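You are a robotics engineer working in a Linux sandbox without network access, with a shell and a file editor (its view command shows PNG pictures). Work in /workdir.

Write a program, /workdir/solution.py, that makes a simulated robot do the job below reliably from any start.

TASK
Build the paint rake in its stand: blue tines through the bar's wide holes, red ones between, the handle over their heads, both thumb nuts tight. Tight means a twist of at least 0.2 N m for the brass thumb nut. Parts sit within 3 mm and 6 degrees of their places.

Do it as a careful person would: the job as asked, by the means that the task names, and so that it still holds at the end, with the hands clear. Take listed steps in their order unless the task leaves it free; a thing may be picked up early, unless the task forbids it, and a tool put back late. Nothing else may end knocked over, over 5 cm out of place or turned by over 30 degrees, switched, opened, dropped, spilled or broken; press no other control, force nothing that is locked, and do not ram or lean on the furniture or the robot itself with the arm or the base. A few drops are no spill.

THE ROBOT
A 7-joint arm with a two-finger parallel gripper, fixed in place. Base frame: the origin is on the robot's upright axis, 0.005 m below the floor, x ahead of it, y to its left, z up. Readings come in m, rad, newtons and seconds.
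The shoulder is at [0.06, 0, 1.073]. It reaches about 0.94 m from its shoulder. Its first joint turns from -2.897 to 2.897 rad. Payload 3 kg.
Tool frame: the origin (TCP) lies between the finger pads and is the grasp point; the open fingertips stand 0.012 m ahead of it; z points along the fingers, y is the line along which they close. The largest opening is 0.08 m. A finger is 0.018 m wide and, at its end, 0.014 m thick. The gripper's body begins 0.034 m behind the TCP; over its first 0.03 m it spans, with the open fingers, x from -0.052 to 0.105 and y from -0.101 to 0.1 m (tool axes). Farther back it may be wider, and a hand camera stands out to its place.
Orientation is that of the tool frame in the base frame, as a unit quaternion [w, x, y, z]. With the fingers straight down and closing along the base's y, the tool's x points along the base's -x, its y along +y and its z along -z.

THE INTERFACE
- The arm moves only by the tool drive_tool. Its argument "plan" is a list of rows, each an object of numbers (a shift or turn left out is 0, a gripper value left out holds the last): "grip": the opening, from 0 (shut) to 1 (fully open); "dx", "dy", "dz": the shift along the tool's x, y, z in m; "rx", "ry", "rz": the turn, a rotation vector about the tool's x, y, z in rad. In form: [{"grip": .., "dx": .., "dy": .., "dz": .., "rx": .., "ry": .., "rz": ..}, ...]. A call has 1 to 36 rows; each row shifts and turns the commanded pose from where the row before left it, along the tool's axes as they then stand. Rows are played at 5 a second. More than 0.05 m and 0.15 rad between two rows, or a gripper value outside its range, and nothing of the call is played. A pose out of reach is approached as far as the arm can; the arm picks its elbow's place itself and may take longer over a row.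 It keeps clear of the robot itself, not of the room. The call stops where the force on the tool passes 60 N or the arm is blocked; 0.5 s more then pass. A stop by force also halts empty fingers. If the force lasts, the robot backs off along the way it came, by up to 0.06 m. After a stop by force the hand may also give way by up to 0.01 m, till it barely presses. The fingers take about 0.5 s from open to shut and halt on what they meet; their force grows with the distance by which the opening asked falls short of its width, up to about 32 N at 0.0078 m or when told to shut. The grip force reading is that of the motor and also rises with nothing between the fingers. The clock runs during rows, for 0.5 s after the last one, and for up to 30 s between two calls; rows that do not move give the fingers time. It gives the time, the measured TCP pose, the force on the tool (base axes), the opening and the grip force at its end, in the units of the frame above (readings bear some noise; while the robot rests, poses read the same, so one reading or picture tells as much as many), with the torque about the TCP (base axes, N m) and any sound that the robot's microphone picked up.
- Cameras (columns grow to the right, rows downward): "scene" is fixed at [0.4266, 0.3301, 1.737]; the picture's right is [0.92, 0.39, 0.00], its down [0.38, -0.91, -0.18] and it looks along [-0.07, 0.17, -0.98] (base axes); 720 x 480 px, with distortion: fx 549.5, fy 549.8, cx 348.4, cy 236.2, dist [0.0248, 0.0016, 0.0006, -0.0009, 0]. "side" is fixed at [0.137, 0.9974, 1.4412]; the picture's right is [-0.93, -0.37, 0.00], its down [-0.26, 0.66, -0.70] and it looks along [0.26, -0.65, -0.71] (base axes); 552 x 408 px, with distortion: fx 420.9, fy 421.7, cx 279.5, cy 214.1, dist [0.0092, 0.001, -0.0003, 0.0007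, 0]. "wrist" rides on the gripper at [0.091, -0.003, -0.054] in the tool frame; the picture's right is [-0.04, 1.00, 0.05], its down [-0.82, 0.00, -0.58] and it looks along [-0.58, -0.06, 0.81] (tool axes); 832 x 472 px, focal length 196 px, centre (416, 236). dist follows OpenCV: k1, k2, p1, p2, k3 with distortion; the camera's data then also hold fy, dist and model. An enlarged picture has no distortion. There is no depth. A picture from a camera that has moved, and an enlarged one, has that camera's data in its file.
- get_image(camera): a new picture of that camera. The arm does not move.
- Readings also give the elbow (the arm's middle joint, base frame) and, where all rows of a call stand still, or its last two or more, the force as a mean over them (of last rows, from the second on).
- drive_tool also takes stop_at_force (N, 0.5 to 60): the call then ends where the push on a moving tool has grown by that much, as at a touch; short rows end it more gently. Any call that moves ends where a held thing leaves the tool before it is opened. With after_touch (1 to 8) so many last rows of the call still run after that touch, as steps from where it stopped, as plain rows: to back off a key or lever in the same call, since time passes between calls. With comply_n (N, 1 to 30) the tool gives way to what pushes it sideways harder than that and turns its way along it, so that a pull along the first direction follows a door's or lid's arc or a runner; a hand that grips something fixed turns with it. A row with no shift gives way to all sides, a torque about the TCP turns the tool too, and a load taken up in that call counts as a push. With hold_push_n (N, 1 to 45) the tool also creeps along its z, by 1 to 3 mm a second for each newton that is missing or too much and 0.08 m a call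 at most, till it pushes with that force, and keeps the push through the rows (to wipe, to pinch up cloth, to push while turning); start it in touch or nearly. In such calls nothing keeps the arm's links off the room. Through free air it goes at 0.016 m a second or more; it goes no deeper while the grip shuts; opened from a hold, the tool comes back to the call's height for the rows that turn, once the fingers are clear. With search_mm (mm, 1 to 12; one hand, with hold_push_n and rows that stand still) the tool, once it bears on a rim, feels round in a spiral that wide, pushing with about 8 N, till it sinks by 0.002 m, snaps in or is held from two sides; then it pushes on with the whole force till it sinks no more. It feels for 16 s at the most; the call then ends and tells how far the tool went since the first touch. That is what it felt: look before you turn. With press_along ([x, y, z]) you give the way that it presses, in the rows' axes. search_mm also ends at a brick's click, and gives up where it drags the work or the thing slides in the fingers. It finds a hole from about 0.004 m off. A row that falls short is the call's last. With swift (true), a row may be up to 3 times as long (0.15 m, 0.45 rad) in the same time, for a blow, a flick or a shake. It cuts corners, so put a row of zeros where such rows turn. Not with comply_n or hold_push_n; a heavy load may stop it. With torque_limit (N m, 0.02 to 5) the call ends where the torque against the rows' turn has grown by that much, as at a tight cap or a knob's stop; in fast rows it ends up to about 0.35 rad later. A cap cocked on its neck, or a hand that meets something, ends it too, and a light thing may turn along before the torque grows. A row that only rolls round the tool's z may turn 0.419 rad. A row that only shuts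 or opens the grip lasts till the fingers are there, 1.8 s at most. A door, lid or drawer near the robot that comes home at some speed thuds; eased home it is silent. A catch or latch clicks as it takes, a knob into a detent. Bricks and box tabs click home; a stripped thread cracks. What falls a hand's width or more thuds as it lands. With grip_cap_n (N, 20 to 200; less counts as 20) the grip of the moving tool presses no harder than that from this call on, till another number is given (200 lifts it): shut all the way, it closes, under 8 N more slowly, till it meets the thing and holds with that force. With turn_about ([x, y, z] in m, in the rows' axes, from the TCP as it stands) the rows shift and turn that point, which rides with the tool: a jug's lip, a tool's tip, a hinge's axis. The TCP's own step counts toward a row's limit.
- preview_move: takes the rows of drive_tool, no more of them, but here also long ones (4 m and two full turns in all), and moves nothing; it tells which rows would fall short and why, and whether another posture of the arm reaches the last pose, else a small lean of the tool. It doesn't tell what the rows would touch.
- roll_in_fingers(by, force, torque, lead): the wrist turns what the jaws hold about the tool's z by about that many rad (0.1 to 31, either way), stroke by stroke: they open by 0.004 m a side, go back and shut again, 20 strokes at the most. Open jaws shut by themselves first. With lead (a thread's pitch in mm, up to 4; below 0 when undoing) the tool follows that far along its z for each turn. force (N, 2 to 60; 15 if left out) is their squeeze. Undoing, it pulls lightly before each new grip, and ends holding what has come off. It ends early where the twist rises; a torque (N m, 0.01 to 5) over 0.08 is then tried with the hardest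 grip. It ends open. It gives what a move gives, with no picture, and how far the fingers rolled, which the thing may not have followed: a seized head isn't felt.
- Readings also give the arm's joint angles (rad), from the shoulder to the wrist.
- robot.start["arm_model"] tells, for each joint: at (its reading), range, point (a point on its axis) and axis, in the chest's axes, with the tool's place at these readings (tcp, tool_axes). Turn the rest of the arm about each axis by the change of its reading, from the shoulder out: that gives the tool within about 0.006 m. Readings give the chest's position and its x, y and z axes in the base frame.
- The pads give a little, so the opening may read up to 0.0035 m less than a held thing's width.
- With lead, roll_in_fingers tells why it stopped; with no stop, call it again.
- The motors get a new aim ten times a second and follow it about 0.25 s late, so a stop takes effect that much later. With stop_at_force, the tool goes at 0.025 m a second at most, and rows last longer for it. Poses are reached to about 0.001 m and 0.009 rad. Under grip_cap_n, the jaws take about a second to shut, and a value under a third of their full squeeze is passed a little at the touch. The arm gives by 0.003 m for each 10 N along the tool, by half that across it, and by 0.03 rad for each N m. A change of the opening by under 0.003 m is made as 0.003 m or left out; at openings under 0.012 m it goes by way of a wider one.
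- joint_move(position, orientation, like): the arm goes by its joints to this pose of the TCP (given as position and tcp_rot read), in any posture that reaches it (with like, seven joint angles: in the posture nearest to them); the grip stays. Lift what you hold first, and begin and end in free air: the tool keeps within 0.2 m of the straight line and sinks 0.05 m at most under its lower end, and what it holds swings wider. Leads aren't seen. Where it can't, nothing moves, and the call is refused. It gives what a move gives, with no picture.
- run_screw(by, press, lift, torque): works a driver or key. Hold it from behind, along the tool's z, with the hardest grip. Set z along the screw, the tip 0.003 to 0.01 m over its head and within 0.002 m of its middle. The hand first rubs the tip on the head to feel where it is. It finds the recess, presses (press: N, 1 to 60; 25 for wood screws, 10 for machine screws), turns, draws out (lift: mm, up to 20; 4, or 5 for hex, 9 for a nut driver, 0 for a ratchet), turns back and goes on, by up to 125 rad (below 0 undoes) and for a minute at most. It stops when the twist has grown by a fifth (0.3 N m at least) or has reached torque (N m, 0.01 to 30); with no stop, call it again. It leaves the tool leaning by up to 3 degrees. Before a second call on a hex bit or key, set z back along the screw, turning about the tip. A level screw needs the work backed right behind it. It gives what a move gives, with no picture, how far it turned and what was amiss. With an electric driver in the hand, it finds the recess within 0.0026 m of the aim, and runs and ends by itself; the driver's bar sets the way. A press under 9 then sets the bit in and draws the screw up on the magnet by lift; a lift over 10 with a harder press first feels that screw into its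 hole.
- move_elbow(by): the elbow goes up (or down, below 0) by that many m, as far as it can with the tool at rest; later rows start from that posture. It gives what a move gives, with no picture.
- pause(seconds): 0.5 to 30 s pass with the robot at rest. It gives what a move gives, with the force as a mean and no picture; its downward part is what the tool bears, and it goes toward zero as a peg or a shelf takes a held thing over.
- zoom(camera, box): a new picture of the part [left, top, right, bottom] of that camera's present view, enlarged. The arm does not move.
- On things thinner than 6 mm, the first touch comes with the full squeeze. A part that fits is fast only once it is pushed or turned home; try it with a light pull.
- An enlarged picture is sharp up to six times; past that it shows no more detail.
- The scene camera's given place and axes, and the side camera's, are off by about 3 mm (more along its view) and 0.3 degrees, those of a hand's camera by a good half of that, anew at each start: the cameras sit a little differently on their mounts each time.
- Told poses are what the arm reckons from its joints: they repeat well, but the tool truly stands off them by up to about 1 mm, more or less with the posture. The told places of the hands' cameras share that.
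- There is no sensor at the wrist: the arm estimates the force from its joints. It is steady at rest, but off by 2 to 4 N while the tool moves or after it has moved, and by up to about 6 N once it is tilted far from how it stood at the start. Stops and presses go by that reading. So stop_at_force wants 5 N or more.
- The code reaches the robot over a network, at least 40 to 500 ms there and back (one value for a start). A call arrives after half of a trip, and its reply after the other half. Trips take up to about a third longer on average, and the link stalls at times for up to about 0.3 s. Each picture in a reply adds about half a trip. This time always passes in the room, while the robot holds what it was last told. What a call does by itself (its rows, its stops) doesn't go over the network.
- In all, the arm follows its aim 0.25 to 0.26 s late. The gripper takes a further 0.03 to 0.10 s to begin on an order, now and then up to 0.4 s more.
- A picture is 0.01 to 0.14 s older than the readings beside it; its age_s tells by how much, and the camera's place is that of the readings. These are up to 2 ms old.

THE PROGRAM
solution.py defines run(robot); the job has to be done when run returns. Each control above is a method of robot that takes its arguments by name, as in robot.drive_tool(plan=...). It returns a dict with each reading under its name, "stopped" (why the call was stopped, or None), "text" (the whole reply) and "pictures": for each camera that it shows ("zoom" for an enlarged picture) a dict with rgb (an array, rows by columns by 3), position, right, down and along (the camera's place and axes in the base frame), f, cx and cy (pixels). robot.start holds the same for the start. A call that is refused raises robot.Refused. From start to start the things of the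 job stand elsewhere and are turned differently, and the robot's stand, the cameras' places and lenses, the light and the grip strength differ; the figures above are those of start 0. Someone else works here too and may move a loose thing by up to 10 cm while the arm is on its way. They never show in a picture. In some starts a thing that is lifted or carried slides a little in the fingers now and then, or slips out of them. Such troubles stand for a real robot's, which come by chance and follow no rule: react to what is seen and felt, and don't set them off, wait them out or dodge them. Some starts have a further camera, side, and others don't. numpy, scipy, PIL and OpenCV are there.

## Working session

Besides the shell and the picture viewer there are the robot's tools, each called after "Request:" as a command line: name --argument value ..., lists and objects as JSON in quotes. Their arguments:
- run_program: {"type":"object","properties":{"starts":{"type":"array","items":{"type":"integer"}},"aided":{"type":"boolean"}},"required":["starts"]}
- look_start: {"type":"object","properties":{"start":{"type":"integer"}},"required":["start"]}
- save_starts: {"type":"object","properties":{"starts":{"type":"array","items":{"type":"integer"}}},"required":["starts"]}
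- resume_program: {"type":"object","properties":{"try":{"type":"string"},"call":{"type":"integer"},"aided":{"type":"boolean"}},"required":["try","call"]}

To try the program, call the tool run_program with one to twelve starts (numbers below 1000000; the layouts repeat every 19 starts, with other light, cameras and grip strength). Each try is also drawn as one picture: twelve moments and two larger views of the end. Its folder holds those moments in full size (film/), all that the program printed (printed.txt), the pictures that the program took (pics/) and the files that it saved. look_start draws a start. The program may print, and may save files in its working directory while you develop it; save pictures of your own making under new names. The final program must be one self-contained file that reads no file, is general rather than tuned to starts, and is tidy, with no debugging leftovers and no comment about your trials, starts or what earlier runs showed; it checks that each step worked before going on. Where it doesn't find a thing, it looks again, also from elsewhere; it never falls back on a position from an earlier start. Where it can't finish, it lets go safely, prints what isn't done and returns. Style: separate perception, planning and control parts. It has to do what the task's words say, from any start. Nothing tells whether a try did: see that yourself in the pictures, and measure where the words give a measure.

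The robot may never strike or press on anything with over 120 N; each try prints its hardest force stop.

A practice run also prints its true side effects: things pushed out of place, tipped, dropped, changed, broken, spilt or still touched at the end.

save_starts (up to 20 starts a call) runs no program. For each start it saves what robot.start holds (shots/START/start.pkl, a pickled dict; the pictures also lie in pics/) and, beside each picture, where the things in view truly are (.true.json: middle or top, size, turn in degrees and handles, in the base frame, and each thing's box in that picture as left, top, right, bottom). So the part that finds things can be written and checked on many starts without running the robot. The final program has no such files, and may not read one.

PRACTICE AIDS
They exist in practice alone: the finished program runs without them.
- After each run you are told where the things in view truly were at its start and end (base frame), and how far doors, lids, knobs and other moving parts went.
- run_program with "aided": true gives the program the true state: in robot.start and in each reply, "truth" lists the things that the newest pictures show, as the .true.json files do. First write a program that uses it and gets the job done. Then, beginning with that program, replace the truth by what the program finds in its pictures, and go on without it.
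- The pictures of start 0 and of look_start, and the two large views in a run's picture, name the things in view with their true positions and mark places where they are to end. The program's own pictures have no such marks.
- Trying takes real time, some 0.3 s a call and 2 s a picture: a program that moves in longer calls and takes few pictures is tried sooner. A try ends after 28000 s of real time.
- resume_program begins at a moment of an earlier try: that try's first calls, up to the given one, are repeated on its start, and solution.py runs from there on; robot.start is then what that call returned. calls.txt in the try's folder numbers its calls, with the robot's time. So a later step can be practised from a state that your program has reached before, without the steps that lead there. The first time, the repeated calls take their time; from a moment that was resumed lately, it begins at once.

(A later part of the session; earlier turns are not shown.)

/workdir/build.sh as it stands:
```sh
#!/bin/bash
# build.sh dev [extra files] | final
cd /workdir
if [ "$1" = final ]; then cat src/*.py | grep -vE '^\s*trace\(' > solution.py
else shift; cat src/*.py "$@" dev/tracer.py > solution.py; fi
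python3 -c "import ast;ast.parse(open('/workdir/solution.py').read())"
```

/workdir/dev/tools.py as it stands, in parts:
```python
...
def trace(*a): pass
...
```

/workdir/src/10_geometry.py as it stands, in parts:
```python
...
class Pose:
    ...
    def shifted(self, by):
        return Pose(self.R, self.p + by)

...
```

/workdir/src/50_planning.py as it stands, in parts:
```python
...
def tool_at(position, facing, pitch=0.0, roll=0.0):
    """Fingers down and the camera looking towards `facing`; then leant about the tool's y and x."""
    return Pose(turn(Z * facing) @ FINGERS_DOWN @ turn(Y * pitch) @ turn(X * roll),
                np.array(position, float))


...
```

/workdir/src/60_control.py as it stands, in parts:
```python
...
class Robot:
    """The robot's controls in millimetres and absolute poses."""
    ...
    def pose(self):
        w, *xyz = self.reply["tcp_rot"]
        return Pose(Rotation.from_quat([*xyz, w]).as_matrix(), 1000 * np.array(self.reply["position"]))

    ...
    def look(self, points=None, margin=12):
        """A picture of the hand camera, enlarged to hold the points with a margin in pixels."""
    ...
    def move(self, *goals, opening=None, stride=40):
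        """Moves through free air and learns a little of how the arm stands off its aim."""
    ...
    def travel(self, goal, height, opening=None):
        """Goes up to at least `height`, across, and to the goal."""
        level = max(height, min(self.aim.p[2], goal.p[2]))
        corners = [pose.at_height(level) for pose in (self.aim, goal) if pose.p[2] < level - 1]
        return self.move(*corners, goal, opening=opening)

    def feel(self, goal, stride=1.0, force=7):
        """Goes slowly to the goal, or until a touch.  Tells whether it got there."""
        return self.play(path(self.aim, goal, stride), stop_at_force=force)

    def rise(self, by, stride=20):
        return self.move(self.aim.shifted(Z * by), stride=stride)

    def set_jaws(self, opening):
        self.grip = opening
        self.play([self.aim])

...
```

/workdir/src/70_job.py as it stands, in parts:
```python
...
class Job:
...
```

```bash
cd /workdir && grep -n "handle down" runs/008_start3/log.txt; sed -n '/handle down/,$p' runs/008_start3/log.txt | cut -c1-700
```

```text
268:handle down [ 0.32  0.68 -1.09]
handle down [ 0.32  0.68 -1.09]
  #132 drive 1  t 195.70 [484.5 516.4 909.6] F [0.1, -0.8, 1.3] Mz -0.01 open 35.70 0.00 q [ 0.14  1.73 -1.66]
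  #133 drive 4  t 197.00 [484.5 515.5 949.9] F [0.3, -0.3, -0.4] Mz -0.18 open 35.70 0.10 q [ 0.15  1.71 -1.66]
   moved [ 0.47  0.77 -0.2 ] [0. 0. 0.]
  #134 drive 13  t 200.20 [490.7 574.4 969. ] F [0.0, -0.3, 1.0] Mz -0.17 open 80.10 0.10 q [-0.07  1.43 -0.12]
   moved [ 0.54  0.03 -0.61] [ 4.47  0.22 -0.03]
handle seated [pic 40 rec 47] <handle [463.   529.58 877.56] yaw 148.86 tilt 0.5 sup 0.84> [ 0.52 -0.77 -0.84]
  #136 drive 9  t 202.70 [671.7 349.1 956.9] F [-1.6, -1.4, 1.0] Mz -0.05 open 80.10 0.10 q [-0.24  1.52 -0.08]
   moved [ 0.08 -0.85  0.26] [ 1.03 -3.87  4.15]
located nut [pic 41 rec 48] <nut [642.17 330.64 789.79] yaw 0.00 tilt 0.0 sup 0.80>
  #138 drive 6  t 205.00 [642.4 330.6 839.3] F [0.3, 0.2, 0.3] Mz -0.12 open 42.00 0.10 q [-0.2   1.73 -0.27]
   moved [-0.15 -0.17 -0.01] [ 0.66 -1.89 -1.38]
before grasp [pic 42 rec 49] <nut [642.17 330.64 789.79] yaw 0.00 tilt 0.0 sup 0.80> <nut [643.62 332.16 789.36] yaw 0.00 tilt 0.0 sup 0.74>
  #140 drive 9 {'stop_at_force': 7} t 207.50 [642.5 330.2 804.7] F [0.5, -0.6, 2.2] Mz -0.06 open 42.00 0.10 q [-0.18  1.71 -0.28]
  #141 drive 1  t 208.50 [642.4 330.3 804.7] F [0.3, -0.8, 1.9] Mz -0.06 open 27.50 32.80 q [-0.18  1.71 -0.28]
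  truth ('brass thumb nut', (0.642, 0.33, 0.8), -102.0, 0)
  #142 drive 9  t 210.80 [642.  330.2 954.5] F [1.0, -0.3, 0.1] Mz -0.21 open 27.50 33.40 q [-0.24  1.7  -0.24]
  truth ('brass thumb nut', (0.642, 0.33, 0.95), -102.0, 0)
   moved [ 0.41 -0.23 -0.21] [ 0.66 -1.89 -1.38]
  #143 drive 8  t 213.00 [556.9 472.2 942.3] F [-0.7, -1.2, -0.8] Mz -0.10 open 27.50 32.70 q [-0.1   1.63 -0.3 ]
  truth ('brass thumb nut', (0.557, 0.472, 0.937), -82.0, 0)
   moved [-0.38  0.26 -0.66] [-1.74 -0.98 -0.03]
in hand nut [pic 43 rec 50] <nut [557.66 474.21 928.42] yaw 58.77 tilt 0.2 sup 0.79> [ 0.    0.   14.91] [-1.79  0.05 13.96] [-1.59  3.4   0.  ]
stud [pic 43 rec 51] <part [463.09 528.75 850.71] yaw 148.82 tilt 0.2 sup 0.00> <handle [463.   529.58 877.56] yaw 148.86 tilt 0.5 sup 0.84>
  #145 drive 2  t 214.10 [556.7 471.9 919.8] F [1.5, -1.1, 0.2] Mz -0.24 open 27.50 32.70 q [-0.13  1.64 -0.32]
  truth ('brass thumb nut', (0.557, 0.472, 0.915), -82.0, 0)
   moved [-0.02  0.28 -0.16] [-2.72  0.76 -0.03]
settle 0.32
  #146 drive 13 {'stop_at_force': 7} t 217.30 [557.1 472.1 908. ] F [1.0, -1.2, 3.1] Mz -0.13 open 27.50 32.80 q [-0.13  1.65 -0.32]
  truth ('brass thumb nut', (0.557, 0.472, 0.903), -82.0, 0)
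nut down [ 0.17  0.36 -8.64]
  #147 roll_ 0 {'by': 25, 'lead': 1.0, 'force': 15, 'torque': 0.3} t 278.30 [555.9 470.7 906.5] F [0.1, 0.1, 1.5] Mz -0.21 open 43.70 0.10 q [-0.27  1.66  2.07] fingers rolled: 18.151 strokes: 7
  truth ('brass thumb nut', (0.556, 0.47, 0.896), -43.0, 0) ('broad blue tine', (0.528, 0.488, 0.848), 167.0, 0) ('fine red tine', (0.424, 0.552, 0.848), -37.0, 0) ('fine red tine', (0.45, 0.536, 0.848), 125.0, 0) ('fine red tine', (0.476, 0.519, 0.848), -20.0, 0) ('fine red tine', (0.501, 0.503, 0.848), -45.0, 0) ('rake bar', (0.463, 0.528, 0.876), -32.0, 0) ('rake handle', (0.463, 0.528, 0.899), -32.0, 0)
rolled [ -1.03  -1.04 -10.14]
nut [pic 44 rec 52]
  #149 roll_ 0 {'by': 25, 'lead': 1.0, 'force': 15, 'torque': 0.3} t 338.10 [556.2 470.4 904.4] F [0.2, -0.8, 1.4] Mz -0.14 open 43.50 0.10 q [-0.28  1.66  2.07] fingers rolled: 15.708 strokes: 6
  truth ('brass thumb nut', (0.558, 0.47, 0.894), 138.0, 0) ('broad blue tine', (0.53, 0.487, 0.848), 168.0, 0) ('fine red tine', (0.424, 0.551, 0.848), -37.0, 0) ('fine red tine', (0.451, 0.535, 0.848), 125.0, 0) ('fine red tine', (0.477, 0.518, 0.848), -20.0, 0) ('fine red tine', (0.503, 0.502, 0.848), -44.0, 0) ('rake bar', (0.464, 0.527, 0.876), -31.0, 0) ('rake handle', (0.465, 0.526, 0.901), -31.0, 1)
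rolled [ -0.73  -1.34 -12.24]
nut [pic 45 rec 53]
  #151 roll_ 0 {'by': 25, 'lead': 1.0, 'force': 15, 'torque': 0.3} t 399.00 [556.6 470.3 903.2] F [-1.0, -0.4, -1.8] Mz -0.21 open 43.30 0.00 q [-0.29  1.67  2.07] fingers rolled: 15.708 strokes: 6
  truth ('brass thumb nut', (0.557, 0.469, 0.891), -41.0, 0) ('broad blue tine', (0.398, 0.566, 0.848), -41.0, 0) ('broad blue tine', (0.529, 0.487, 0.848), 167.0, 0) ('fine red tine', (0.424, 0.55, 0.848), -38.0, 0) ('fine red tine', (0.45, 0.534, 0.848), 124.0, 0) ('rake bar', (0.464, 0.526, 0.876), -31.0, 0) ('rake handle', (0.469, 0.526, 0.913), -32.0, 10)
rolled [ -0.33  -1.44 -13.44]
nut [pic 46 rec 54]
  #153 drive 5  t 400.70 [556.6 470.9 962.9] F [0.3, -1.4, -0.7] Mz -0.18 open 43.30 0.10 q [-0.36  1.64  2.07]
   moved [0.59 0.07 0.31] [0. 0. 0.]
  #154 drive 15  t 404.20 [703.2 278.1 956.8] F [-0.1, -0.3, 1.2] Mz -0.11 open 80.10 0.10 q [-0.11  1.53 -0.04]
   moved [0.06 0.12 0.36] [-0.81  3.92 -2.95]
located nut [pic 47 rec 55] <nut [671.86 261.63 790.3 ] yaw 0.00 tilt 0.0 sup 0.83>
  #156 drive 9  t 407.00 [671.6 261.6 839.8] F [-0.2, -1.3, 1.7] Mz -0.10 open 42.00 0.00 q [-0.03  1.75 -0.64]
   moved [ 0.16  0.21 -0.  ] [ 3.48  1.96 -1.77]
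before grasp [pic 48 rec 56] <nut [671.86 261.63 790.3 ] yaw 0.00 tilt 0.0 sup 0.83> <nut [673.16 264.   789.29] yaw 0.00 tilt 0.0 sup 0.77>
  #158 drive 9 {'stop_at_force': 7} t 409.40 [671.9 261.3 804.8] F [0.2, 0.8, 3.0] Mz 0.03 open 42.00 0.00 q [-0.03  1.74 -0.64]
  #159 drive 1  t 410.40 [671.8 261.3 805. ] F [0.2, 1.2, 2.1] Mz 0.00 open 27.50 33.50 q [-0.02  1.74 -0.64]
  #160 drive 9  t 412.80 [671.6 261.8 954.6] F [1.1, -0.8, -1.2] Mz -0.04 open 27.50 33.00 q [-0.01  1.72 -0.63]
  truth ('brass thumb nut', (0.672, 0.262, 0.949), 69.0, 0)
   moved [-0.01  0.31  0.2 ] [-1.74 -0.98 -1.77]
  #161 drive 15  t 416.30 [369.  585.1 942.1] F [-1.1, 0.1, -0.3] Mz -0.14 open 27.50 32.50 q [0.15 1.75 0.11]
  truth ('brass thumb nut', (0.369, 0.585, 0.937), 69.0, 0)
   moved [ 0.31 -0.07 -0.51] [-1.74 -0.98 -2.75]
in hand nut [pic 49 rec 57] <nut [370.27 587.66 928.24] yaw 58.95 tilt 0.4 sup 0.80> [ 0.   0.  14.7] [-2.12 -0.03 14.  ] [ 2.2   9.22 -0.  ]
stud [pic 49 rec 58] <part [463.09 528.75 850.71] yaw 148.82 tilt 0.2 sup 0.00> <handle [463.   529.58 877.56] yaw 148.86 tilt 0.5 sup 0.84>
  #163 drive 2  t 417.40 [368.8 585.1 923.7] F [-1.5, -1.0, 5.2] Mz -0.13 open 27.50 33.40 q [0.15 1.76 0.11]
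  truth ('brass thumb nut', (0.369, 0.586, 0.918), 69.0, 0) ('brass thumb nut', (0.558, 0.469, 0.891), -41.0, 0) ('broad blue tine', (0.399, 0.566, 0.848), -44.0, 0) ('broad blue tine', (0.529, 0.487, 0.848), 167.0, 1) ('fine red tine', (0.425, 0.55, 0.848), -38.0, 0) ('fine red tine', (0.451, 0.535, 0.848), 124.0, 0) ('fine red tine', (0.478, 0.518, 0.848), -21.0, 0) ('fine red tine', (0.504, 0.502, 0.848), -44.0, 0) ('rake bar', (0.465, 0.527, 0.876), -32.0, 0) ('rake handle', (0.468, 0.526, 0.908), -32.0, 7)
   moved [ 0.41  0.11 -4.11] [-5.22 -2.95 -1.77]
settle 0.41
  #164 drive 3  t 418.60 [368.9 585.2 923.4] F [-2.7, -2.4, 8.7] Mz -0.12 open 27.50 33.20 q [0.16 1.76 0.11]
   moved [ 0.27  0.07 -3.81] [-6.97 -3.93 -2.75]
settle 0.28
  #165 drive 14 {'stop_at_force': 7} t 420.20 [369.  585.4 923.9] F [0.3, -1.6, 3.6] Mz -0.14 open 27.50 33.40 q [0.16 1.75 0.11] STOP stopped in row 5: the force on the tool changed by as much as was asked; the commanded pose now lies on the row's line, as far along as the tool got stopped in row 5: the force on the tool changed by as much as was asked; the commanded pose now lies on the row's line, as far along as the tool got
  truth ('brass thumb nut', (0.369, 0.586, 0.919), 70.0, 1)
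nut down [-0.1   0.    7.31]
  #166 roll_ 0 {'by': 25, 'lead': 1.0, 'force': 15, 'torque': 0.3} t 441.40 [363.5 583.4 923.3] F [0.9, 0.5, 3.1] Mz -0.07 open 0.70 0.10 q [ 0.43  1.77 -1.16] STOP the grip shut on nothing heard: thud fingers rolled: 1.745 strokes: 2 stopped: the grip shut on nothing
  truth ('brass thumb nut', (0.209, 0.498, 0.8), -139.0, 180) ('brass thumb nut', (0.557, 0.471, 0.891), -41.0, 0) ('broad blue tine', (0.397, 0.568, 0.848), -44.0, 0) ('broad blue tine', (0.528, 0.489, 0.848), 170.0, 0) ('fine red tine', (0.424, 0.552, 0.848), -42.0, 0) ('fine red tine', (0.45, 0.536, 0.848), 124.0, 0) ('fine red tine', (0.477, 0.52, 0.848), -20.0, 0) ('rake handle', (0.482, 0.545, 0.912), -44.0, 11)
rolled [-5.6  -2.    6.71]
nut [pic 50 rec 59]
  #168 roll_ 0 {'by': 25, 'lead': 1.0, 'force': 15, 'torque': 0.3} t 443.60 [363.5 583.4 923.3] F [0.8, 0.4, 3.1] Mz -0.06 open 0.70 0.10 q [ 0.43  1.77 -1.16] STOP the jaws are shut, and hold nothing fingers rolled: 0.0 strokes: 0 stopped: the jaws are shut, and hold nothing
rolled [-5.6  -2.    6.71]
nut [pic 51 rec 60]
  #170 roll_ 0 {'by': 25, 'lead': 1.0, 'force': 15, 'torque': 0.3} t 445.80 [363.5 583.4 923.3] F [0.9, 0.5, 3.0] Mz -0.06 open 0.70 0.10 q [ 0.43  1.77 -1.16] STOP the jaws are shut, and hold nothing fingers rolled: 0.0 strokes: 0 stopped: the jaws are shut, and hold nothing
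rolled [-5.6  -2.    6.71]
nut [pic 52 rec 61]
  #172 roll_ 0 {'by': 25, 'lead': 1.0, 'force': 15, 'torque': 0.3} t 447.90 [363.5 583.4 923.3] F [0.9, 0.5, 3.0] Mz -0.06 open 0.70 0.20 q [ 0.43  1.77 -1.16] STOP the jaws are shut, and hold nothing fingers rolled: 0.0 strokes: 0 stopped: the jaws are shut, and hold nothing
rolled [-5.6  -2.    6.71]
nut [pic 53 rec 62]
  #174 roll_ 0 {'by': 25, 'lead': 1.0, 'force': 15, 'torque': 0.3} t 450.10 [363.5 583.4 923.3] F [0.9, 0.4, 2.9] Mz -0.06 open 0.70 0.00 q [ 0.43  1.77 -1.16] STOP the jaws are shut, and hold nothing fingers rolled: 0.0 strokes: 0 stopped: the jaws are shut, and hold nothing
rolled [-5.6  -2.    6.71]
nut [pic 54 rec 63]
  #176 drive 5  t 451.80 [363.3 583.  983.5] F [-0.4, 1.4, -2.0] Mz -0.13 open 0.70 0.00 q [ 0.46  1.73 -1.18]
   moved [ 0.11  0.43 -0.2 ] [0. 0. 0.]
END real 414.72 pics 55
```

```bash
cd /workdir && grep -n "calibrated" runs/008_start3/log.txt; sed -n '140,150p' runs/008_start3/calls.txt | cut -c1-200; cat runs/008_start3/printed.txt | head -30
cat > dev/x1.py <<'EOF'


def run(api):
    robot = Robot(api); robot.grip = 0
    job = Job(robot); job.table = 792.1; job.safe = job.table + 165
    def roll(a, f, t):
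        txt = robot.roll(a, 1.0, f, t); trace(repr(txt))
    p1 = robot.pose
    robot.feel(robot.aim.shifted(-Z * 12))
    trace('touch', robot.pose.p)
    roll(6.28 * 2, 15, 0.05)
    roll(6.28 * 1.7, 15, 0.05)
    p1 = robot.pose.p.copy()
    robot.rise(60)
    f = np.radians(58.8)
    robot.travel(tool_at([672.3, 262, 840], f), job.safe, 42)
    robot.feel(tool_at([672.3, 262, 808], f), stride=4)
    robot.set_jaws(0)
    robot.rise(150)
    robot.travel(tool_at([369, 585.1, 945], f), job.safe)
    trace('v', robot.look())
    robot.move(tool_at([369, 585.1, 924], f))
    robot.feel(tool_at([369, 585.1, 900], f))
    trace('touch', robot.pose.p)
    for i in range(4):
        roll(25, 15, 0.3)
        if 'stopped' in robot.reply['text']: break
    roll(3, 15, 0.3)
    trace('v', robot.look())
    robot.rise(60)
    robot.travel(tool_at(p1 + Z * 25, f), job.safe, 42)
    trace('v', robot.look())
    robot.feel(tool_at(p1 + Z * 1, f), stride=4)
    roll(12, 15, 0.3)
    roll(3, 15, 0.3)
    robot.rise(60)
    trace('v', robot.look())
EOF
./build.sh dev dev/x1.py
```

```text
28:calibrated [-1.7  -0.77  0.21] [1.03 0.71 0.86] <bar [345.68 417.57 792.16] yaw 136.51 tilt 0.6 sup 0.86> [109.77 109.77 106.46]
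140 207.5 s drive_tool
141 208.5 s drive_tool
142 210.8 s drive_tool
143 213.0 s drive_tool
144 213.1 s zoom
145 214.1 s drive_tool
146 217.3 s drive_tool
147 278.3 s roll_in_fingers
148 278.4 s zoom
149 338.1 s roll_in_fingers
150 338.2 s zoom
```

Request:
resume_program --try "008_start3" --call 146 --aided true

```text
start 3: the program ran to its end; ended at 575 s after 27 calls; force stops 0; side effects: none; picture: runs/009_start3/film.png
truly, at the start (base frame, m): grey rake stand middle [0.464, 0.527, 0.826], turned -31.0 degrees; rake bar middle [0.346, 0.417, 0.818], turned -44.0 degrees; broad blue tine middle [0.232, 0.655, 0.828], turned -36.0 degrees; fine red tine middle [0.202, 0.687, 0.828], turned -45.0 degrees; fine red tine middle [0.262, 0.623, 0.828], turned 105.0 degrees; fine red tine middle [0.267, 0.688, 0.828], turned -20.0 degrees; fine red tine middle [0.298, 0.656, 0.828], turned -6.0 degrees; broad blue tine middle [0.237, 0.72, 0.828], turned 168.0 degrees; rake handle middle [0.64, 0.188, 0.814], turned -35.0 degrees; brass thumb nut middle [0.642, 0.331, 0.8], turned -102.0 degrees; brass thumb nut middle [0.672, 0.262, 0.8], turned 69.0 degrees
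truly, at the end (base frame, m): grey rake stand middle [0.464, 0.527, 0.826], turned -31.0 degrees; rake bar middle [0.464, 0.526, 0.876], turned -31.0 degrees; broad blue tine middle [0.399, 0.565, 0.848], turned -35.0 degrees; fine red tine middle [0.503, 0.502, 0.848], turned -39.0 degrees; fine red tine middle [0.45, 0.534, 0.848], turned 125.0 degrees; fine red tine middle [0.476, 0.518, 0.848], turned -19.0 degrees; fine red tine middle [0.425, 0.55, 0.848], turned -35.0 degrees; broad blue tine middle [0.53, 0.487, 0.848], turned 169.0 degrees; rake handle middle [0.463, 0.526, 0.9], turned -31.0 degrees; brass thumb nut middle [0.558, 0.47, 0.896], turned 62.0 degrees; brass thumb nut middle [0.37, 0.583, 0.893], turned 58.0 degrees; white-tipped stir stick middle [0.652, 0.556, 0.866], turned 157.0 degrees; white paint cup middle [0.67, 0.548, 0.845], turned -43.0 degrees; rubber dabber middle [0.462, 0.694, 0.832], turned -65.0 degrees; tall clear cup middle [0.695, 0.699, 0.85], turned -25.0 degrees; plastic paint spreader middle [0.548, 0.74, 0.8], turned -63.0 degrees
```

```bash
cd /workdir && sed -E "s/\('(fine red|broad blue) tine', \([^)]*\), [^)]*\)//g" runs/009_start3/log.txt | cut -c1-900; cat runs/009_start3/printed.txt
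```

```text
  #1 pause 0 {'seconds': 0.5} t 218.30 [557.1 472.1 908.3] F [1.0, -1.3, 3.2] Mz -0.13 open 27.50 33.00 q [-0.13  1.65 -0.32]
  truth ('brass thumb nut', (0.557, 0.472, 0.903), -82.0, 0) ('brass thumb nut', (0.672, 0.262, 0.8), 69.0, 0)       ('grey rake stand', (0.464, 0.527, 0.826), -31.0, 0) ('rake bar', (0.463, 0.528, 0.876), -31.0, 0) ('rake handle', (0.463, 0.529, 0.899), -31.0, 0)
  #3 drive 13 {'stop_at_force': 7} t 221.20 [557.2 471.7 904. ] F [1.0, -2.4, 2.2] Mz -0.01 open 27.50 32.80 q [-0.13  1.65 -0.32] STOP stopped in row 11: the force on the tool changed by as much as was asked; the commanded pose now lies on the row's line, as far along as the tool got stopped in row 11: the force on the tool changed by as much as was asked; the commanded pose now lies on the row's line, as far along as the tool got
  truth ('brass thumb nut', (0.557, 0.471, 0.899), -82.0, 0)
touch [557.2 471.7 904. ]
  #4 roll_ 0 {'by': 12.56, 'lead': 1.0, 'force': 15, 'torque': 0.05} t 281.10 [557.2 470.5 903.7] F [0.6, 1.0, -0.3] Mz -0.17 open 43.70 0.10 q [ 0.14  1.65 -0.25] fingers rolled: 5.201 strokes: 9
  truth ('brass thumb nut', (0.557, 0.472, 0.898), -18.0, 0)     ('rake handle', (0.464, 0.529, 0.899), -31.0, 0)
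'clock: 281.1\nposition: [0.5572, 0.4705, 0.9037]\ntcp_rot: [0.001, -0.51, 0.86, -0.003]\nwrist_force: [0.6, 1.0, -0.3]\nmean force: [0.91, 1.23, -0.11]\nmoment: [-0.12, -0.05, -0.17]\nopening: 0.0437\ngrip_force: 0.1\njoint angles: [0.637, 0.602, 0.143, 1.651, -0.11, 0.895, -0.246]\nelbow: [0.251, 0.1559, 1.287]\nchest position: [-0.0, -0.0, 1.0731]\nchest axes: [[1.0, 0.0, 0.0], [0.0, 1.0, 0.0], [0.0, 0.0, 1.0]]\nfingers rolled: 5.201\nstrokes: 9'
  #5 roll_ 0 {'by': 10.676, 'lead': 1.0, 'force': 15, 'torque': 0.05} t 344.60 [558.6 470.1 902.4] F [-1.2, -1.1, 0.6] Mz -0.17 open 42.70 0.00 q [0.2  1.63 0.12] fingers rolled: 6.65 strokes: 8
  truth ('brass thumb nut', (0.558, 0.47, 0.897), -39.0, 0)       ('rake bar', (0.465, 0.527, 0.876), -31.0, 0) ('rake handle', (0.466, 0.527, 0.899), -31.0, 0)
'clock: 344.6\nposition: [0.5586, 0.4701, 0.9024]\ntcp_rot: [-0.007, -0.352, 0.936, -0.002]\nwrist_force: [-1.2, -1.1, 0.6]\nmean force: [-1.34, -1.04, 0.75]\nmoment: [0.16, -0.23, -0.17]\nopening: 0.0427\ngrip_force: 0.0\njoint angles: [0.585, 0.62, 0.202, 1.632, -0.143, 0.92, 0.12]\nelbow: [0.259, 0.1511, 1.2831]\nchest position: [-0.0, -0.0, 1.0731]\nchest axes: [[1.0, 0.0, 0.0], [0.0, 1.0, 0.0], [0.0, 0.0, 1.0]]\nfingers rolled: 6.65\nstrokes: 8'
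  #6 drive 5  t 346.20 [558.9 469.9 962.6] F [0.0, -1.1, -1.5] Mz -0.24 open 42.70 0.10 q [0.22 1.6  0.11]
   moved [-0.09 -0.35 -0.2 ] [0. 0. 0.]
  #7 drive 10  t 348.80 [672.1 261.7 839.9] F [0.7, -2.3, 1.6] Mz -0.12 open 42.70 0.00 q [ 0.16  1.75 -0.53]
   moved [0.36 0.02 0.1 ] [ 3.71 -2.5   2.35]
  #8 drive 8 {'stop_at_force': 7} t 350.90 [672.5 261.9 808. ] F [1.1, -0.9, 2.7] Mz 0.03 open 42.70 0.00 q [ 0.15  1.74 -0.52]
  #9 drive 1  t 351.90 [672.4 261.9 808.3] F [1.3, -0.6, 2.6] Mz -0.02 open 27.40 32.80 q [ 0.15  1.73 -0.52]
  truth ('brass thumb nut', (0.672, 0.261, 0.8), 69.0, 0)
  #10 drive 9  t 354.20 [672.5 261.5 959.2] F [-0.6, 1.2, -2.9] Mz -0.14 open 27.40 33.30 q [ 0.2   1.71 -0.56]
  truth ('brass thumb nut', (0.672, 0.261, 0.951), 69.0, 0)
   moved [ 0.32 -0.43 -1.2 ] [0.   0.   2.35]
  #11 drive 14  t 357.60 [368.3 584.5 944.9] F [-0.1, 0.3, 1.6] Mz -0.09 open 27.40 32.60 q [0.37 1.74 0.19]
  truth ('brass thumb nut', (0.368, 0.584, 0.936), 69.0, 0) ('tine block', (0.25, 0.671, 0.819), -46.0, 0)
   moved [0.88 0.29 0.1 ] [-1.74 -0.98  2.35]
v [pic 1 rec 0]
  #13 drive 2  t 358.70 [368.7 584.6 924.1] F [-1.1, -0.4, -0.6] Mz -0.17 open 27.40 33.80 q [0.36 1.75 0.2 ]
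  truth ('brass thumb nut', (0.368, 0.584, 0.916), 69.0, 0)
   moved [ 0.58 -0.   -0.1 ] [0.   0.   2.35]
  #14 drive 25 {'stop_at_force': 7} t 361.40 [369.  584.5 917.2] F [-0.3, 0.1, -0.4] Mz -0.21 open 27.40 33.30 q [0.36 1.76 0.2 ] STOP stopped in row 11: the force on the tool changed by as much as was asked; the commanded pose now lies on the row's line, as far along as the tool got stopped in row 11: the force on the tool changed by as much as was asked; the commanded pose now lies on the row's line, as far along as the tool got
  truth ('brass thumb nut', (0.368, 0.584, 0.909), 69.0, 0) ('brass thumb nut', (0.557, 0.471, 0.897), -38.0, 0)       ('rake bar', (0.463, 0.527, 0.876), -31.0, 0) ('rake handle', (0.464, 0.527, 0.899), -31.0, 0)
touch [369.  584.5 917.2]
  #15 roll_ 0 {'by': 25, 'lead': 1.0, 'force': 15, 'torque': 0.3} t 423.30 [370.5 584.4 914.2] F [-2.3, 0.1, 1.6] Mz -0.07 open 43.20 0.10 q [0.07 1.76 1.85] fingers rolled: 17.453 strokes: 7
  truth ('brass thumb nut', (0.37, 0.585, 0.897), 151.0, 0) ('brass thumb nut', (0.557, 0.47, 0.897), -39.0, 0)       ('rake bar', (0.463, 0.527, 0.876), -32.0, 0) ('rake handle', (0.463, 0.527, 0.899), -31.0, 0)
'clock: 423.3\nposition: [0.3705, 0.5844, 0.9142]\ntcp_rot: [-0.002, 0.362, 0.932, -0.001]\nwrist_force: [-2.3, 0.1, 1.6]\nmean force: [-2.29, 0.04, 1.58]\nmoment: [0.01, -0.23, -0.07]\nopening: 0.0432\ngrip_force: 0.1\njoint angles: [1.025, 0.518, 0.065, 1.758, -0.037, 0.869, 1.847]\nelbow: [0.1739, 0.198, 1.3069]\nchest position: [-0.0, -0.0, 1.0731]\nchest axes: [[1.0, 0.0, 0.0], [0.0, 1.0, 0.0], [0.0, 0.0, 1.0]]\nfingers rolled: 17.453\nstrokes: 7'
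  #16 roll_ 0 {'by': 25, 'lead': 1.0, 'force': 15, 'torque': 0.3} t 483.70 [369.4 584.  911.9] F [0.5, -0.4, 0.2] Mz -0.07 open 42.00 0.10 q [0.06 1.76 1.85] fingers rolled: 15.708 strokes: 6
  truth ('brass thumb nut', (0.371, 0.583, 0.894), -28.0, 0) ('brass thumb nut', (0.558, 0.469, 0.897), -39.0, 0)      ('rake bar', (0.464, 0.526, 0.876), -31.0, 0) ('rake handle', (0.465, 0.526, 0.899), -32.0, 0)
'clock: 483.7\nposition: [0.3694, 0.584, 0.9119]\ntcp_rot: [-0.002, 0.364, 0.931, 0.001]\nwrist_force: [0.5, -0.4, 0.2]\nmean force: [0.46, -0.44, 0.15]\nmoment: [0.12, -0.01, -0.07]\nopening: 0.042\ngrip_force: 0.1\njoint angles: [1.028, 0.518, 0.061, 1.765, -0.037, 0.86, 1.852]\nelbow: [0.1732, 0.198, 1.3073]\nchest position: [-0.0, -0.0, 1.0731]\nchest axes: [[1.0, 0.0, 0.0], [0.0, 1.0, 0.0], [0.0, 0.0, 1.0]]\nfingers rolled: 15.708\nstrokes: 6'
  #17 roll_ 0 {'by': 25, 'lead': 1.0, 'force': 15, 'torque': 0.3} t 518.50 [371.4 583.8 911.1] F [-1.1, -1.2, 0.7] Mz -0.22 open 42.20 0.00 q [ 0.29  1.75 -0.28] STOP the twist at the wrist rose to the torque asked for fingers rolled: 4.014 strokes: 4 stopped: the twist at the wrist rose to the torque asked for
  truth ('brass thumb nut', (0.371, 0.583, 0.893), 61.0, 0) ('brass thumb nut', (0.559, 0.47, 0.897), -38.0, 0)       ('rake handle', (0.465, 0.527, 0.9), -31.0, 1)
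'clock: 518.5\nposition: [0.3714, 0.5838, 0.9111]\ntcp_rot: [-0.002, -0.672, 0.74, 0.001]\nwrist_force: [-1.1, -1.2, 0.7]\nmean force: [-1.16, -1.29, 0.74]\nmoment: [0.26, -0.07, -0.22]\nopening: 0.0422\ngrip_force: 0.0\njoint angles: [0.822, 0.543, 0.291, 1.754, -0.19, 0.876, -0.279]\nelbow: [0.2, 0.1852, 1.303]\nchest position: [-0.0, -0.0, 1.0731]\nchest axes: [[1.0, 0.0, 0.0], [0.0, 1.0, 0.0], [0.0, 0.0, 1.0]]\nfingers rolled: 4.014\nstrokes: 4\nstopped: the twist at the wrist rose to the torque asked for'
  #18 roll_ 0 {'by': 3, 'lead': 1.0, 'force': 15, 'torque': 0.3} t 530.50 [371.4 583.9 911. ] F [-0.2, -1.0, 1.9] Mz -0.16 open 43.00 0.00 q [ 0.26  1.76 -0.07] STOP the twist at the wrist rose to the torque asked for fingers rolled: 0.035 strokes: 2 stopped: the twist at the wrist rose to the torque asked for
  truth ('brass thumb nut', (0.371, 0.583, 0.893), 57.0, 0) 
'clock: 530.5\nposition: [0.3714, 0.5839, 0.911]\ntcp_rot: [-0.001, -0.586, 0.81, 0.001]\nwrist_force: [-0.2, -1.0, 1.9]\nmean force: [-0.34, -0.95, 1.74]\nmoment: [0.13, 0.0, -0.16]\nopening: 0.043\ngrip_force: 0.0\njoint angles: [0.852, 0.536, 0.257, 1.758, -0.166, 0.869, -0.072]\nelbow: [0.1959, 0.187, 1.3041]\nchest position: [-0.0, -0.0, 1.0731]\nchest axes: [[1.0, 0.0, 0.0], [0.0, 1.0, 0.0], [0.0, 0.0, 1.0]]\nfingers rolled: 0.035\nstrokes: 2\nstopped: the twist at the wrist rose to the torque asked for'
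v [pic 2 rec 1]
  #20 drive 5  t 532.10 [372.1 583.3 970.6] F [-1.1, -0.7, -0.5] Mz -0.20 open 43.00 0.00 q [ 0.28  1.72 -0.09]
   moved [ 0.35 -0.85  0.4 ] [0. 0. 0.]
  #21 drive 8  t 534.30 [558.7 470.3 927.7] F [1.7, -2.0, 1.4] Mz -0.17 open 43.00 0.30 q [ 0.16  1.64 -0.21]
   moved [-0.22  0.02 -0.3 ] [-2.5  -3.71 -0.38]
v [pic 3 rec 2]
  #23 drive 7 {'stop_at_force': 7} t 536.40 [558.5 470.4 903.3] F [1.0, -1.1, 2.7] Mz -0.07 open 43.00 0.10 q [ 0.16  1.65 -0.2 ]
  #24 roll_ 0 {'by': 12, 'lead': 1.0, 'force': 15, 'torque': 0.3} t 561.70 [558.1 470.8 903.3] F [0.3, -0.5, 1.8] Mz -0.21 open 43.30 0.20 q [ 0.18  1.65 -0.06] STOP the twist at the wrist rose to the torque asked for fingers rolled: 3.857 strokes: 4 stopped: the twist at the wrist rose to the torque asked for
  truth ('brass thumb nut', (0.37, 0.583, 0.893), 58.0, 0) ('brass thumb nut', (0.558, 0.471, 0.896), 67.0, 0)      ('rake bar', (0.464, 0.527, 0.876), -31.0, 0) ('rake handle', (0.463, 0.526, 0.9), -31.0, 1)
'clock: 561.7\nposition: [0.5581, 0.4708, 0.9033]\ntcp_rot: [0.001, -0.435, 0.9, 0.0]\nwrist_force: [0.3, -0.5, 1.8]\nmean force: [0.47, -0.47, 1.68]\nmoment: [0.11, 0.04, -0.21]\nopening: 0.0433\ngrip_force: 0.2\njoint angles: [0.6, 0.609, 0.185, 1.649, -0.138, 0.895, -0.061]\nelbow: [0.2551, 0.1521, 1.286]\nchest position: [-0.0, -0.0, 1.0731]\nchest axes: [[1.0, 0.0, 0.0], [0.0, 1.0, 0.0], [0.0, 0.0, 1.0]]\nfingers rolled: 3.857\nstrokes: 4\nstopped: the twist at the wrist rose to the torque asked for'
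  #25 roll_ 0 {'by': 3, 'lead': 1.0, 'force': 15, 'torque': 0.3} t 573.20 [558.1 470.4 903.2] F [0.2, -0.6, 1.6] Mz -0.22 open 42.30 0.00 q [0.17 1.65 0.01] STOP the twist at the wrist rose to the torque asked for fingers rolled: 0.035 strokes: 2 stopped: the twist at the wrist rose to the torque asked for
  truth ('brass thumb nut', (0.558, 0.47, 0.896), 62.0, 0)     
'clock: 573.2\nposition: [0.5581, 0.4704, 0.9032]\ntcp_rot: [0.001, -0.401, 0.916, -0.002]\nwrist_force: [0.2, -0.6, 1.6]\nmean force: [0.33, -0.53, 1.55]\nmoment: [0.1, -0.07, -0.22]\nopening: 0.0423\ngrip_force: 0.0\njoint angles: [0.609, 0.607, 0.173, 1.649, -0.129, 0.895, 0.009]\nelbow: [0.2539, 0.1529, 1.2861]\nchest position: [-0.0, -0.0, 1.0731]\nchest axes: [[1.0, 0.0, 0.0], [0.0, 1.0, 0.0], [0.0, 0.0, 1.0]]\nfingers rolled: 0.035\nstrokes: 2\nstopped: the twist at the wrist rose to the torque asked for'
  #26 drive 5  t 574.80 [558.5 469.8 963. ] F [-0.9, -1.8, -0.9] Mz -0.24 open 42.30 0.10 q [ 0.18  1.62 -0.  ]
   moved [ 0.17 -0.7   0.2 ] [-2.63  1.03 -0.  ]
v [pic 4 rec 3]
END real 372.27 pics 5
```

```bash
cd /workdir && tail -5 runs/009_start3/calls.txt
cat > dev/x1.py <<'EOF'


def run(api):
    robot = Robot(api)
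    def rot(a, n=1, **k):
        robot.reply = api.drive_tool(plan=[dict(rz=a / n)] * n + [{}, {}], **k)
    robot.set_jaws(36)
    for a in (.1, .1, .1, -.1, -.1, -.1, .1):
        rot(a)
    robot.set_jaws(0)
    for i in range(14):
        rot(.03 if i < 4 else .06)
    for i in range(14):
        rot(-.06 if i < 4 else -.15)
    for i in range(14):
        rot(.12)
    robot.set_jaws(36)
    api.pause(seconds=5)
    api.get_image(camera='wrist')
EOF
./build.sh dev dev/x1.py
```

```text
169 536.4 s drive_tool
170 561.7 s roll_in_fingers
171 573.2 s roll_in_fingers
172 574.8 s drive_tool
173 574.9 s get_image
```

Request:
resume_program --try "009_start3" --call 171 --aided true

```text
start 3: the program ran to its end; ended at 640 s after 56 calls; force stops 0; side effects: the hand isn't clear of rake handle; picture: runs/010_start3/film.png
truly, at the start (base frame, m): grey rake stand middle [0.464, 0.527, 0.826], turned -31.0 degrees; rake bar middle [0.346, 0.417, 0.818], turned -44.0 degrees; broad blue tine middle [0.232, 0.655, 0.828], turned -36.0 degrees; fine red tine middle [0.202, 0.687, 0.828], turned -45.0 degrees; fine red tine middle [0.262, 0.623, 0.828], turned 105.0 degrees; fine red tine middle [0.267, 0.688, 0.828], turned -20.0 degrees; fine red tine middle [0.298, 0.656, 0.828], turned -6.0 degrees; broad blue tine middle [0.237, 0.72, 0.828], turned 168.0 degrees; rake handle middle [0.64, 0.188, 0.814], turned -35.0 degrees; brass thumb nut middle [0.642, 0.331, 0.8], turned -102.0 degrees; brass thumb nut middle [0.672, 0.262, 0.8], turned 69.0 degrees
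truly, at the end (base frame, m): grey rake stand middle [0.464, 0.527, 0.826], turned -31.0 degrees; rake bar middle [0.464, 0.527, 0.876], turned -31.0 degrees; rake handle middle [0.463, 0.526, 0.9], turned -32.0 degrees; brass thumb nut middle [0.557, 0.47, 0.896], turned 22.0 degrees; brass thumb nut middle [0.37, 0.584, 0.893], turned 58.0 degrees; white-tipped stir stick middle [0.652, 0.556, 0.866], turned 157.0 degrees; white paint cup middle [0.67, 0.548, 0.845], turned -43.0 degrees; rubber dabber middle [0.462, 0.694, 0.832], turned -65.0 degrees; tall clear cup middle [0.695, 0.699, 0.85], turned -25.0 degrees; plastic paint spreader middle [0.548, 0.74, 0.8], turned -63.0 degrees; fork middle [0.443, 0.816, 0.805], turned -65.0 degrees; tool tray middle [0.475, 0.806, 0.8], turned -65.0 degrees; teaspoon middle [0.396, 0.818, 0.803], turned -61.0 degrees; tine block middle [0.25, 0.671, 0.819], turned -46.0 degrees; clean stir stick middle [0.466, 0.857, 0.797], turned -64.0 degrees; wide-tooth comb middle [0.519, 0.875, 0.798], turned -62.0 degrees
```

```bash
cd /workdir && sed -E "s/\('(fine red|broad blue) tine', \([^)]*\), [^)]*\)//g" runs/010_start3/log.txt | cut -c1-260; cat runs/010_start3/printed.txt
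```

```text
  #1 pause 0 {'seconds': 0.5} t 574.30 [557.9 470.2 903.2] F [0.3, -0.5, 1.7] Mz -0.23 open 42.30 0.00 q [0.17 1.65 0.01]
  truth ('brass thumb nut', (0.37, 0.583, 0.893), 58.0, 0) ('brass thumb nut', (0.558, 0.47, 0.896), 62.0, 0)   ('grey rake stand', (0.464, 0.527, 0.826), -31.0, 0) ('rake bar', (0.464, 0.526, 0.876), -31.0, 0) ('rake handle', (0.463, 0.526, 0.9), -31.0, 1) ('
  truth    
  #3 drive 1  t 575.40 [557.9 470.2 903.3] F [0.2, -0.5, 1.6] Mz -0.23 open 36.40 0.10 q [0.17 1.65 0.01]
  #4 drive 3  t 576.50 [558.  470.  903.1] F [0.4, -0.7, 0.0] Mz -0.18 open 36.40 0.00 q [0.16 1.65 0.09]
  #5 drive 3  t 577.70 [557.7 470.3 903.1] F [0.1, -0.6, 0.3] Mz -0.19 open 36.40 0.10 q [0.14 1.65 0.19]
  #6 drive 3  t 578.80 [557.9 470.  902.9] F [0.1, -1.3, 0.8] Mz -0.17 open 36.40 0.00 q [0.12 1.65 0.28]
  #7 drive 3  t 580.00 [557.9 470.8 903.1] F [0.9, -0.6, -0.9] Mz -0.23 open 36.40 0.00 q [0.14 1.65 0.19]
  #8 drive 3  t 581.10 [557.6 470.5 903. ] F [1.6, -1.2, -1.4] Mz -0.25 open 36.40 0.10 q [0.16 1.65 0.1 ]
  #9 drive 3  t 582.30 [557.4 470.8 903.1] F [1.1, -0.6, -0.2] Mz -0.14 open 36.40 0.00 q [0.18 1.65 0.01]
  #10 drive 3  t 583.50 [557.7 470.1 902.9] F [1.5, -0.2, -0.4] Mz -0.18 open 36.40 0.00 q [0.16 1.65 0.1 ]
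  #11 drive 1  t 584.50 [557.7 470.1 902.9] F [1.5, -0.3, -0.3] Mz -0.17 open 27.50 33.40 q [0.16 1.65 0.1 ]
  #12 drive 3  t 585.60 [557.6 470.1 902.9] F [1.3, -1.7, -0.4] Mz -0.12 open 27.50 32.90 q [0.15 1.65 0.12]
  truth ('brass thumb nut', (0.37, 0.584, 0.893), 58.0, 0) ('brass thumb nut', (0.558, 0.47, 0.896), 60.0, 0)      ('rake bar', (0.464, 0.527, 0.876), -31.0, 0) ('rake handle', (0.463, 0.526, 0.9), -32.0, 1)
  #13 drive 3  t 586.80 [557.5 469.9 902.9] F [0.9, -1.8, -1.0] Mz -0.05 open 27.50 32.40 q [0.15 1.65 0.15]
  truth ('brass thumb nut', (0.558, 0.47, 0.896), 58.0, 0)
  #14 drive 3  t 587.90 [557.5 469.9 902.9] F [0.6, -2.1, -0.2] Mz -0.06 open 27.50 32.70 q [0.14 1.65 0.18]
  truth ('brass thumb nut', (0.557, 0.47, 0.896), 57.0, 0)  
  #15 drive 3  t 589.10 [557.3 470.  902.9] F [0.5, -2.1, 0.4] Mz -0.09 open 27.50 33.30 q [0.14 1.65 0.21]
  truth ('brass thumb nut', (0.557, 0.47, 0.896), 55.0, 0)   
  #16 drive 3  t 590.20 [558.  470.5 902.9] F [0.7, -2.3, -0.6] Mz 0.02 open 27.50 33.10 q [0.13 1.65 0.26]
  truth ('brass thumb nut', (0.371, 0.584, 0.893), 58.0, 0) ('brass thumb nut', (0.558, 0.47, 0.896), 52.0, 0)  ('rake handle', (0.464, 0.527, 0.9), -32.0, 1)
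  #17 drive 3  t 591.40 [557.5 470.3 902.9] F [0.1, -1.2, 0.8] Mz 0.13 open 27.50 33.10 q [0.12 1.65 0.32]
  truth ('brass thumb nut', (0.558, 0.47, 0.896), 49.0, 0)     ('rake handle', (0.463, 0.527, 0.9), -32.0, 1)
  #18 drive 3  t 592.60 [557.7 469.9 902.9] F [-0.2, -1.5, 1.4] Mz 0.06 open 27.50 32.90 q [0.11 1.65 0.37]
  truth ('brass thumb nut', (0.558, 0.47, 0.896), 45.0, 0)    ('rake handle', (0.464, 0.526, 0.9), -32.0, 1)
  #19 drive 3  t 593.70 [557.7 470.2 902.9] F [0.0, -0.5, 1.1] Mz 0.09 open 27.70 33.10 q [0.1  1.65 0.43]
  truth ('brass thumb nut', (0.557, 0.47, 0.896), 43.0, 0)
  #20 drive 3  t 594.90 [557.7 470.1 902.9] F [0.9, -0.3, 2.2] Mz 0.08 open 27.90 32.70 q [0.09 1.65 0.48]
  truth ('brass thumb nut', (0.557, 0.47, 0.896), 41.0, 0)
  #21 drive 3  t 596.10 [557.7 470.1 902.9] F [0.3, 0.9, 2.4] Mz 0.23 open 27.90 33.20 q [0.08 1.65 0.53]
  truth ('brass thumb nut', (0.557, 0.47, 0.896), 39.0, 0)
  #22 drive 3  t 597.20 [557.7 470.1 902.9] F [0.6, 1.0, 1.3] Mz 0.16 open 27.90 33.20 q [0.07 1.66 0.59]
  truth ('brass thumb nut', (0.557, 0.47, 0.896), 37.0, 0)
  #23 drive 3  t 598.40 [557.7 470.1 902.8] F [1.9, 0.9, 0.6] Mz 0.16 open 27.90 33.40 q [0.06 1.66 0.65]
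  truth ('brass thumb nut', (0.557, 0.47, 0.896), 35.0, 0)
  #24 drive 3  t 599.60 [557.7 470.  902.8] F [1.5, 1.9, -0.8] Mz 0.07 open 28.10 32.90 q [0.05 1.66 0.7 ]
  truth ('brass thumb nut', (0.557, 0.47, 0.896), 33.0, 0)
  #25 drive 3  t 600.70 [557.7 470.  902.8] F [2.1, 0.5, 0.0] Mz 0.07 open 28.10 32.70 q [0.04 1.66 0.76]
  truth ('brass thumb nut', (0.557, 0.47, 0.896), 31.0, 0)
  #26 drive 3  t 601.90 [557.9 470.3 902.9] F [2.4, 1.0, -0.5] Mz -0.32 open 28.10 32.60 q [0.04 1.66 0.72]
  truth ('brass thumb nut', (0.369, 0.583, 0.893), 58.0, 0)   ('rake bar', (0.463, 0.527, 0.876), -31.0, 0)
  #27 drive 3  t 603.00 [558.  470.5 902.9] F [1.4, -0.3, 0.3] Mz -0.40 open 28.10 32.80 q [0.06 1.65 0.67]
  truth ('brass thumb nut', (0.369, 0.583, 0.893), 59.0, 0) 
  #28 drive 3  t 604.20 [558.2 470.8 902.7] F [0.6, -0.6, 2.8] Mz -0.28 open 27.90 33.20 q [0.07 1.65 0.6 ]
  truth ('brass thumb nut', (0.558, 0.471, 0.896), 37.0, 0)     
  #29 drive 3  t 605.40 [557.8 470.1 903. ] F [1.9, -1.0, 3.9] Mz -0.23 open 27.90 32.70 q [0.08 1.65 0.55]
  truth  ('rake bar', (0.463, 0.526, 0.876), -31.0, 0)
  #30 drive 3  t 606.80 [558.1 470.2 903. ] F [-0.5, 0.1, 2.8] Mz -0.24 open 27.40 33.30 q [0.1  1.65 0.41]
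  truth ('brass thumb nut', (0.37, 0.583, 0.893), 59.0, 0) ('brass thumb nut', (0.558, 0.47, 0.896), 40.0, 0)    
  #31 drive 3  t 607.90 [558.3 470.7 902.7] F [-1.1, -0.8, 3.7] Mz -0.32 open 27.40 32.90 q [0.13 1.65 0.27]
  truth ('brass thumb nut', (0.558, 0.471, 0.896), 46.0, 0) 
  #32 drive 3  t 609.10 [558.4 470.8 902.7] F [0.3, -0.9, 2.1] Mz -0.29 open 27.40 33.20 q [0.16 1.65 0.13]
  truth ('brass thumb nut', (0.558, 0.471, 0.896), 54.0, 0) 
  #33 drive 3  t 610.20 [557.5 470.8 902.9] F [1.5, -0.3, 1.3] Mz -0.32 open 27.40 33.50 q [ 0.19  1.65 -0.01]
  truth ('brass thumb nut', (0.557, 0.471, 0.896), 63.0, 0)    
  #34 drive 3  t 611.40 [557.9 470.  902.8] F [0.5, 0.4, 2.1] Mz -0.27 open 27.40 32.80 q [ 0.21  1.65 -0.14]
  truth ('brass thumb nut', (0.558, 0.47, 0.896), 72.0, 0) 
  #35 drive 3  t 612.60 [558.4 470.4 902.8] F [3.0, 0.6, 1.2] Mz -0.29 open 27.40 33.20 q [ 0.24  1.65 -0.28]
  truth ('brass thumb nut', (0.558, 0.47, 0.896), 80.0, 0)  ('rake handle', (0.464, 0.526, 0.9), -31.0, 1)
  #36 drive 3  t 613.70 [557.5 470.3 902.8] F [1.3, 1.0, -0.1] Mz -0.22 open 27.40 32.80 q [ 0.27  1.65 -0.42]
  truth ('brass thumb nut', (0.557, 0.47, 0.896), 89.0, 0) 
  #37 drive 3  t 614.90 [557.4 470.5 902.8] F [0.8, -0.4, 0.8] Mz -0.14 open 27.40 32.50 q [ 0.29  1.65 -0.56]
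  truth ('brass thumb nut', (0.557, 0.47, 0.896), 98.0, 0) ('rake handle', (0.463, 0.527, 0.9), -31.0, 1)
  #38 drive 3  t 616.10 [557.4 470.5 902.9] F [0.2, -0.8, 0.7] Mz -0.31 open 27.40 33.50 q [ 0.32  1.65 -0.69]
  truth ('brass thumb nut', (0.557, 0.47, 0.896), 106.0, 0) ('rake handle', (0.463, 0.527, 0.9), -30.0, 1)
  #39 drive 3  t 617.20 [557.2 470.7 902.9] F [0.6, -0.7, 0.1] Mz -0.16 open 27.40 33.20 q [ 0.35  1.65 -0.84]
  truth ('brass thumb nut', (0.557, 0.471, 0.896), 115.0, 0) 
  #40 drive 3  t 618.40 [557.4 470.  902.9] F [0.3, -2.0, 1.1] Mz -0.13 open 27.40 32.80 q [ 0.33  1.65 -0.73]
  truth ('brass thumb nut', (0.557, 0.47, 0.896), 108.0, 0) ('rake handle', (0.464, 0.527, 0.9), -31.0, 1)
  #41 drive 3  t 619.60 [557.3 470.1 902.8] F [-1.1, -1.1, 0.2] Mz -0.21 open 27.40 33.10 q [ 0.3   1.65 -0.62]
  truth ('brass thumb nut', (0.557, 0.47, 0.896), 101.0, 0)
  #42 drive 3  t 620.70 [557.3 469.9 902.8] F [-1.3, -0.9, -0.7] Mz -0.07 open 27.40 33.10 q [ 0.28  1.65 -0.51]
  truth ('brass thumb nut', (0.557, 0.47, 0.896), 94.0, 0)  
  #43 drive 3  t 621.90 [557.3 469.8 902.8] F [-1.9, 0.0, 1.2] Mz -0.12 open 27.40 32.90 q [ 0.26  1.65 -0.39]
  truth ('brass thumb nut', (0.557, 0.47, 0.896), 87.0, 0) 
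  #44 drive 3  t 623.10 [558.3 470.  902.7] F [-1.2, 0.4, 1.8] Mz -0.01 open 27.40 33.20 q [ 0.24  1.65 -0.29]
  truth ('brass thumb nut', (0.558, 0.47, 0.896), 81.0, 0)   ('rake bar', (0.465, 0.527, 0.876), -31.0, 0)
  #45 drive 3  t 624.20 [558.  470.5 902.7] F [0.0, -1.1, 1.1] Mz -0.01 open 27.40 33.30 q [ 0.22  1.65 -0.18]
  truth ('brass thumb nut', (0.37, 0.584, 0.893), 59.0, 0) ('brass thumb nut', (0.558, 0.47, 0.896), 74.0, 0)
  #46 drive 3  t 625.40 [558.  470.1 902.7] F [1.3, -1.3, 0.4] Mz -0.05 open 27.40 33.30 q [ 0.2   1.65 -0.06]
  truth ('brass thumb nut', (0.558, 0.47, 0.896), 67.0, 0)
  #47 drive 3  t 626.50 [557.6 470.2 902.8] F [0.6, 0.1, 0.6] Mz -0.08 open 27.40 32.60 q [0.18 1.65 0.05]
  #48 drive 3  t 627.70 [557.5 469.9 902.8] F [0.1, -0.3, 1.6] Mz 0.11 open 27.40 32.90 q [0.16 1.65 0.15]
  truth ('brass thumb nut', (0.557, 0.47, 0.896), 53.0, 0)
  #49 drive 3  t 628.90 [557.5 469.9 902.8] F [0.0, -2.0, 2.7] Mz 0.08 open 27.40 33.50 q [0.14 1.65 0.27]
  truth ('brass thumb nut', (0.557, 0.47, 0.896), 47.0, 0)
  #50 drive 3  t 630.00 [557.5 469.9 902.8] F [0.7, -1.7, 2.4] Mz 0.11 open 27.40 33.20 q [0.12 1.65 0.38]
  truth ('brass thumb nut', (0.557, 0.47, 0.896), 40.0, 0)
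  #51 drive 3  t 631.20 [557.5 469.9 902.8] F [1.5, -0.4, 2.4] Mz -0.03 open 27.20 33.00 q [0.1  1.65 0.49]
  truth ('brass thumb nut', (0.557, 0.47, 0.896), 34.0, 0)
  #52 drive 3  t 632.40 [557.5 469.9 902.8] F [1.4, -0.3, 0.2] Mz 0.04 open 27.40 33.30 q [0.08 1.65 0.6 ]
  truth ('brass thumb nut', (0.557, 0.47, 0.896), 27.0, 0)
  #53 drive 3  t 633.50 [557.5 469.9 902.8] F [0.1, -0.7, 0.3] Mz 0.10 open 27.40 33.50 q [0.06 1.65 0.71]
  truth ('brass thumb nut', (0.557, 0.47, 0.896), 22.0, 0)
  #54 drive 1  t 634.50 [557.5 469.9 902.7] F [0.1, -0.7, 0.5] Mz -0.13 open 36.40 0.10 q [0.06 1.65 0.71]
  #55 pause 0 {'seconds': 5} t 640.00 [557.5 469.9 902.8] F [0.2, -0.8, 0.5] Mz -0.13 open 36.40 0.10 q [0.06 1.65 0.71]
END real 91.77 pics 2
```

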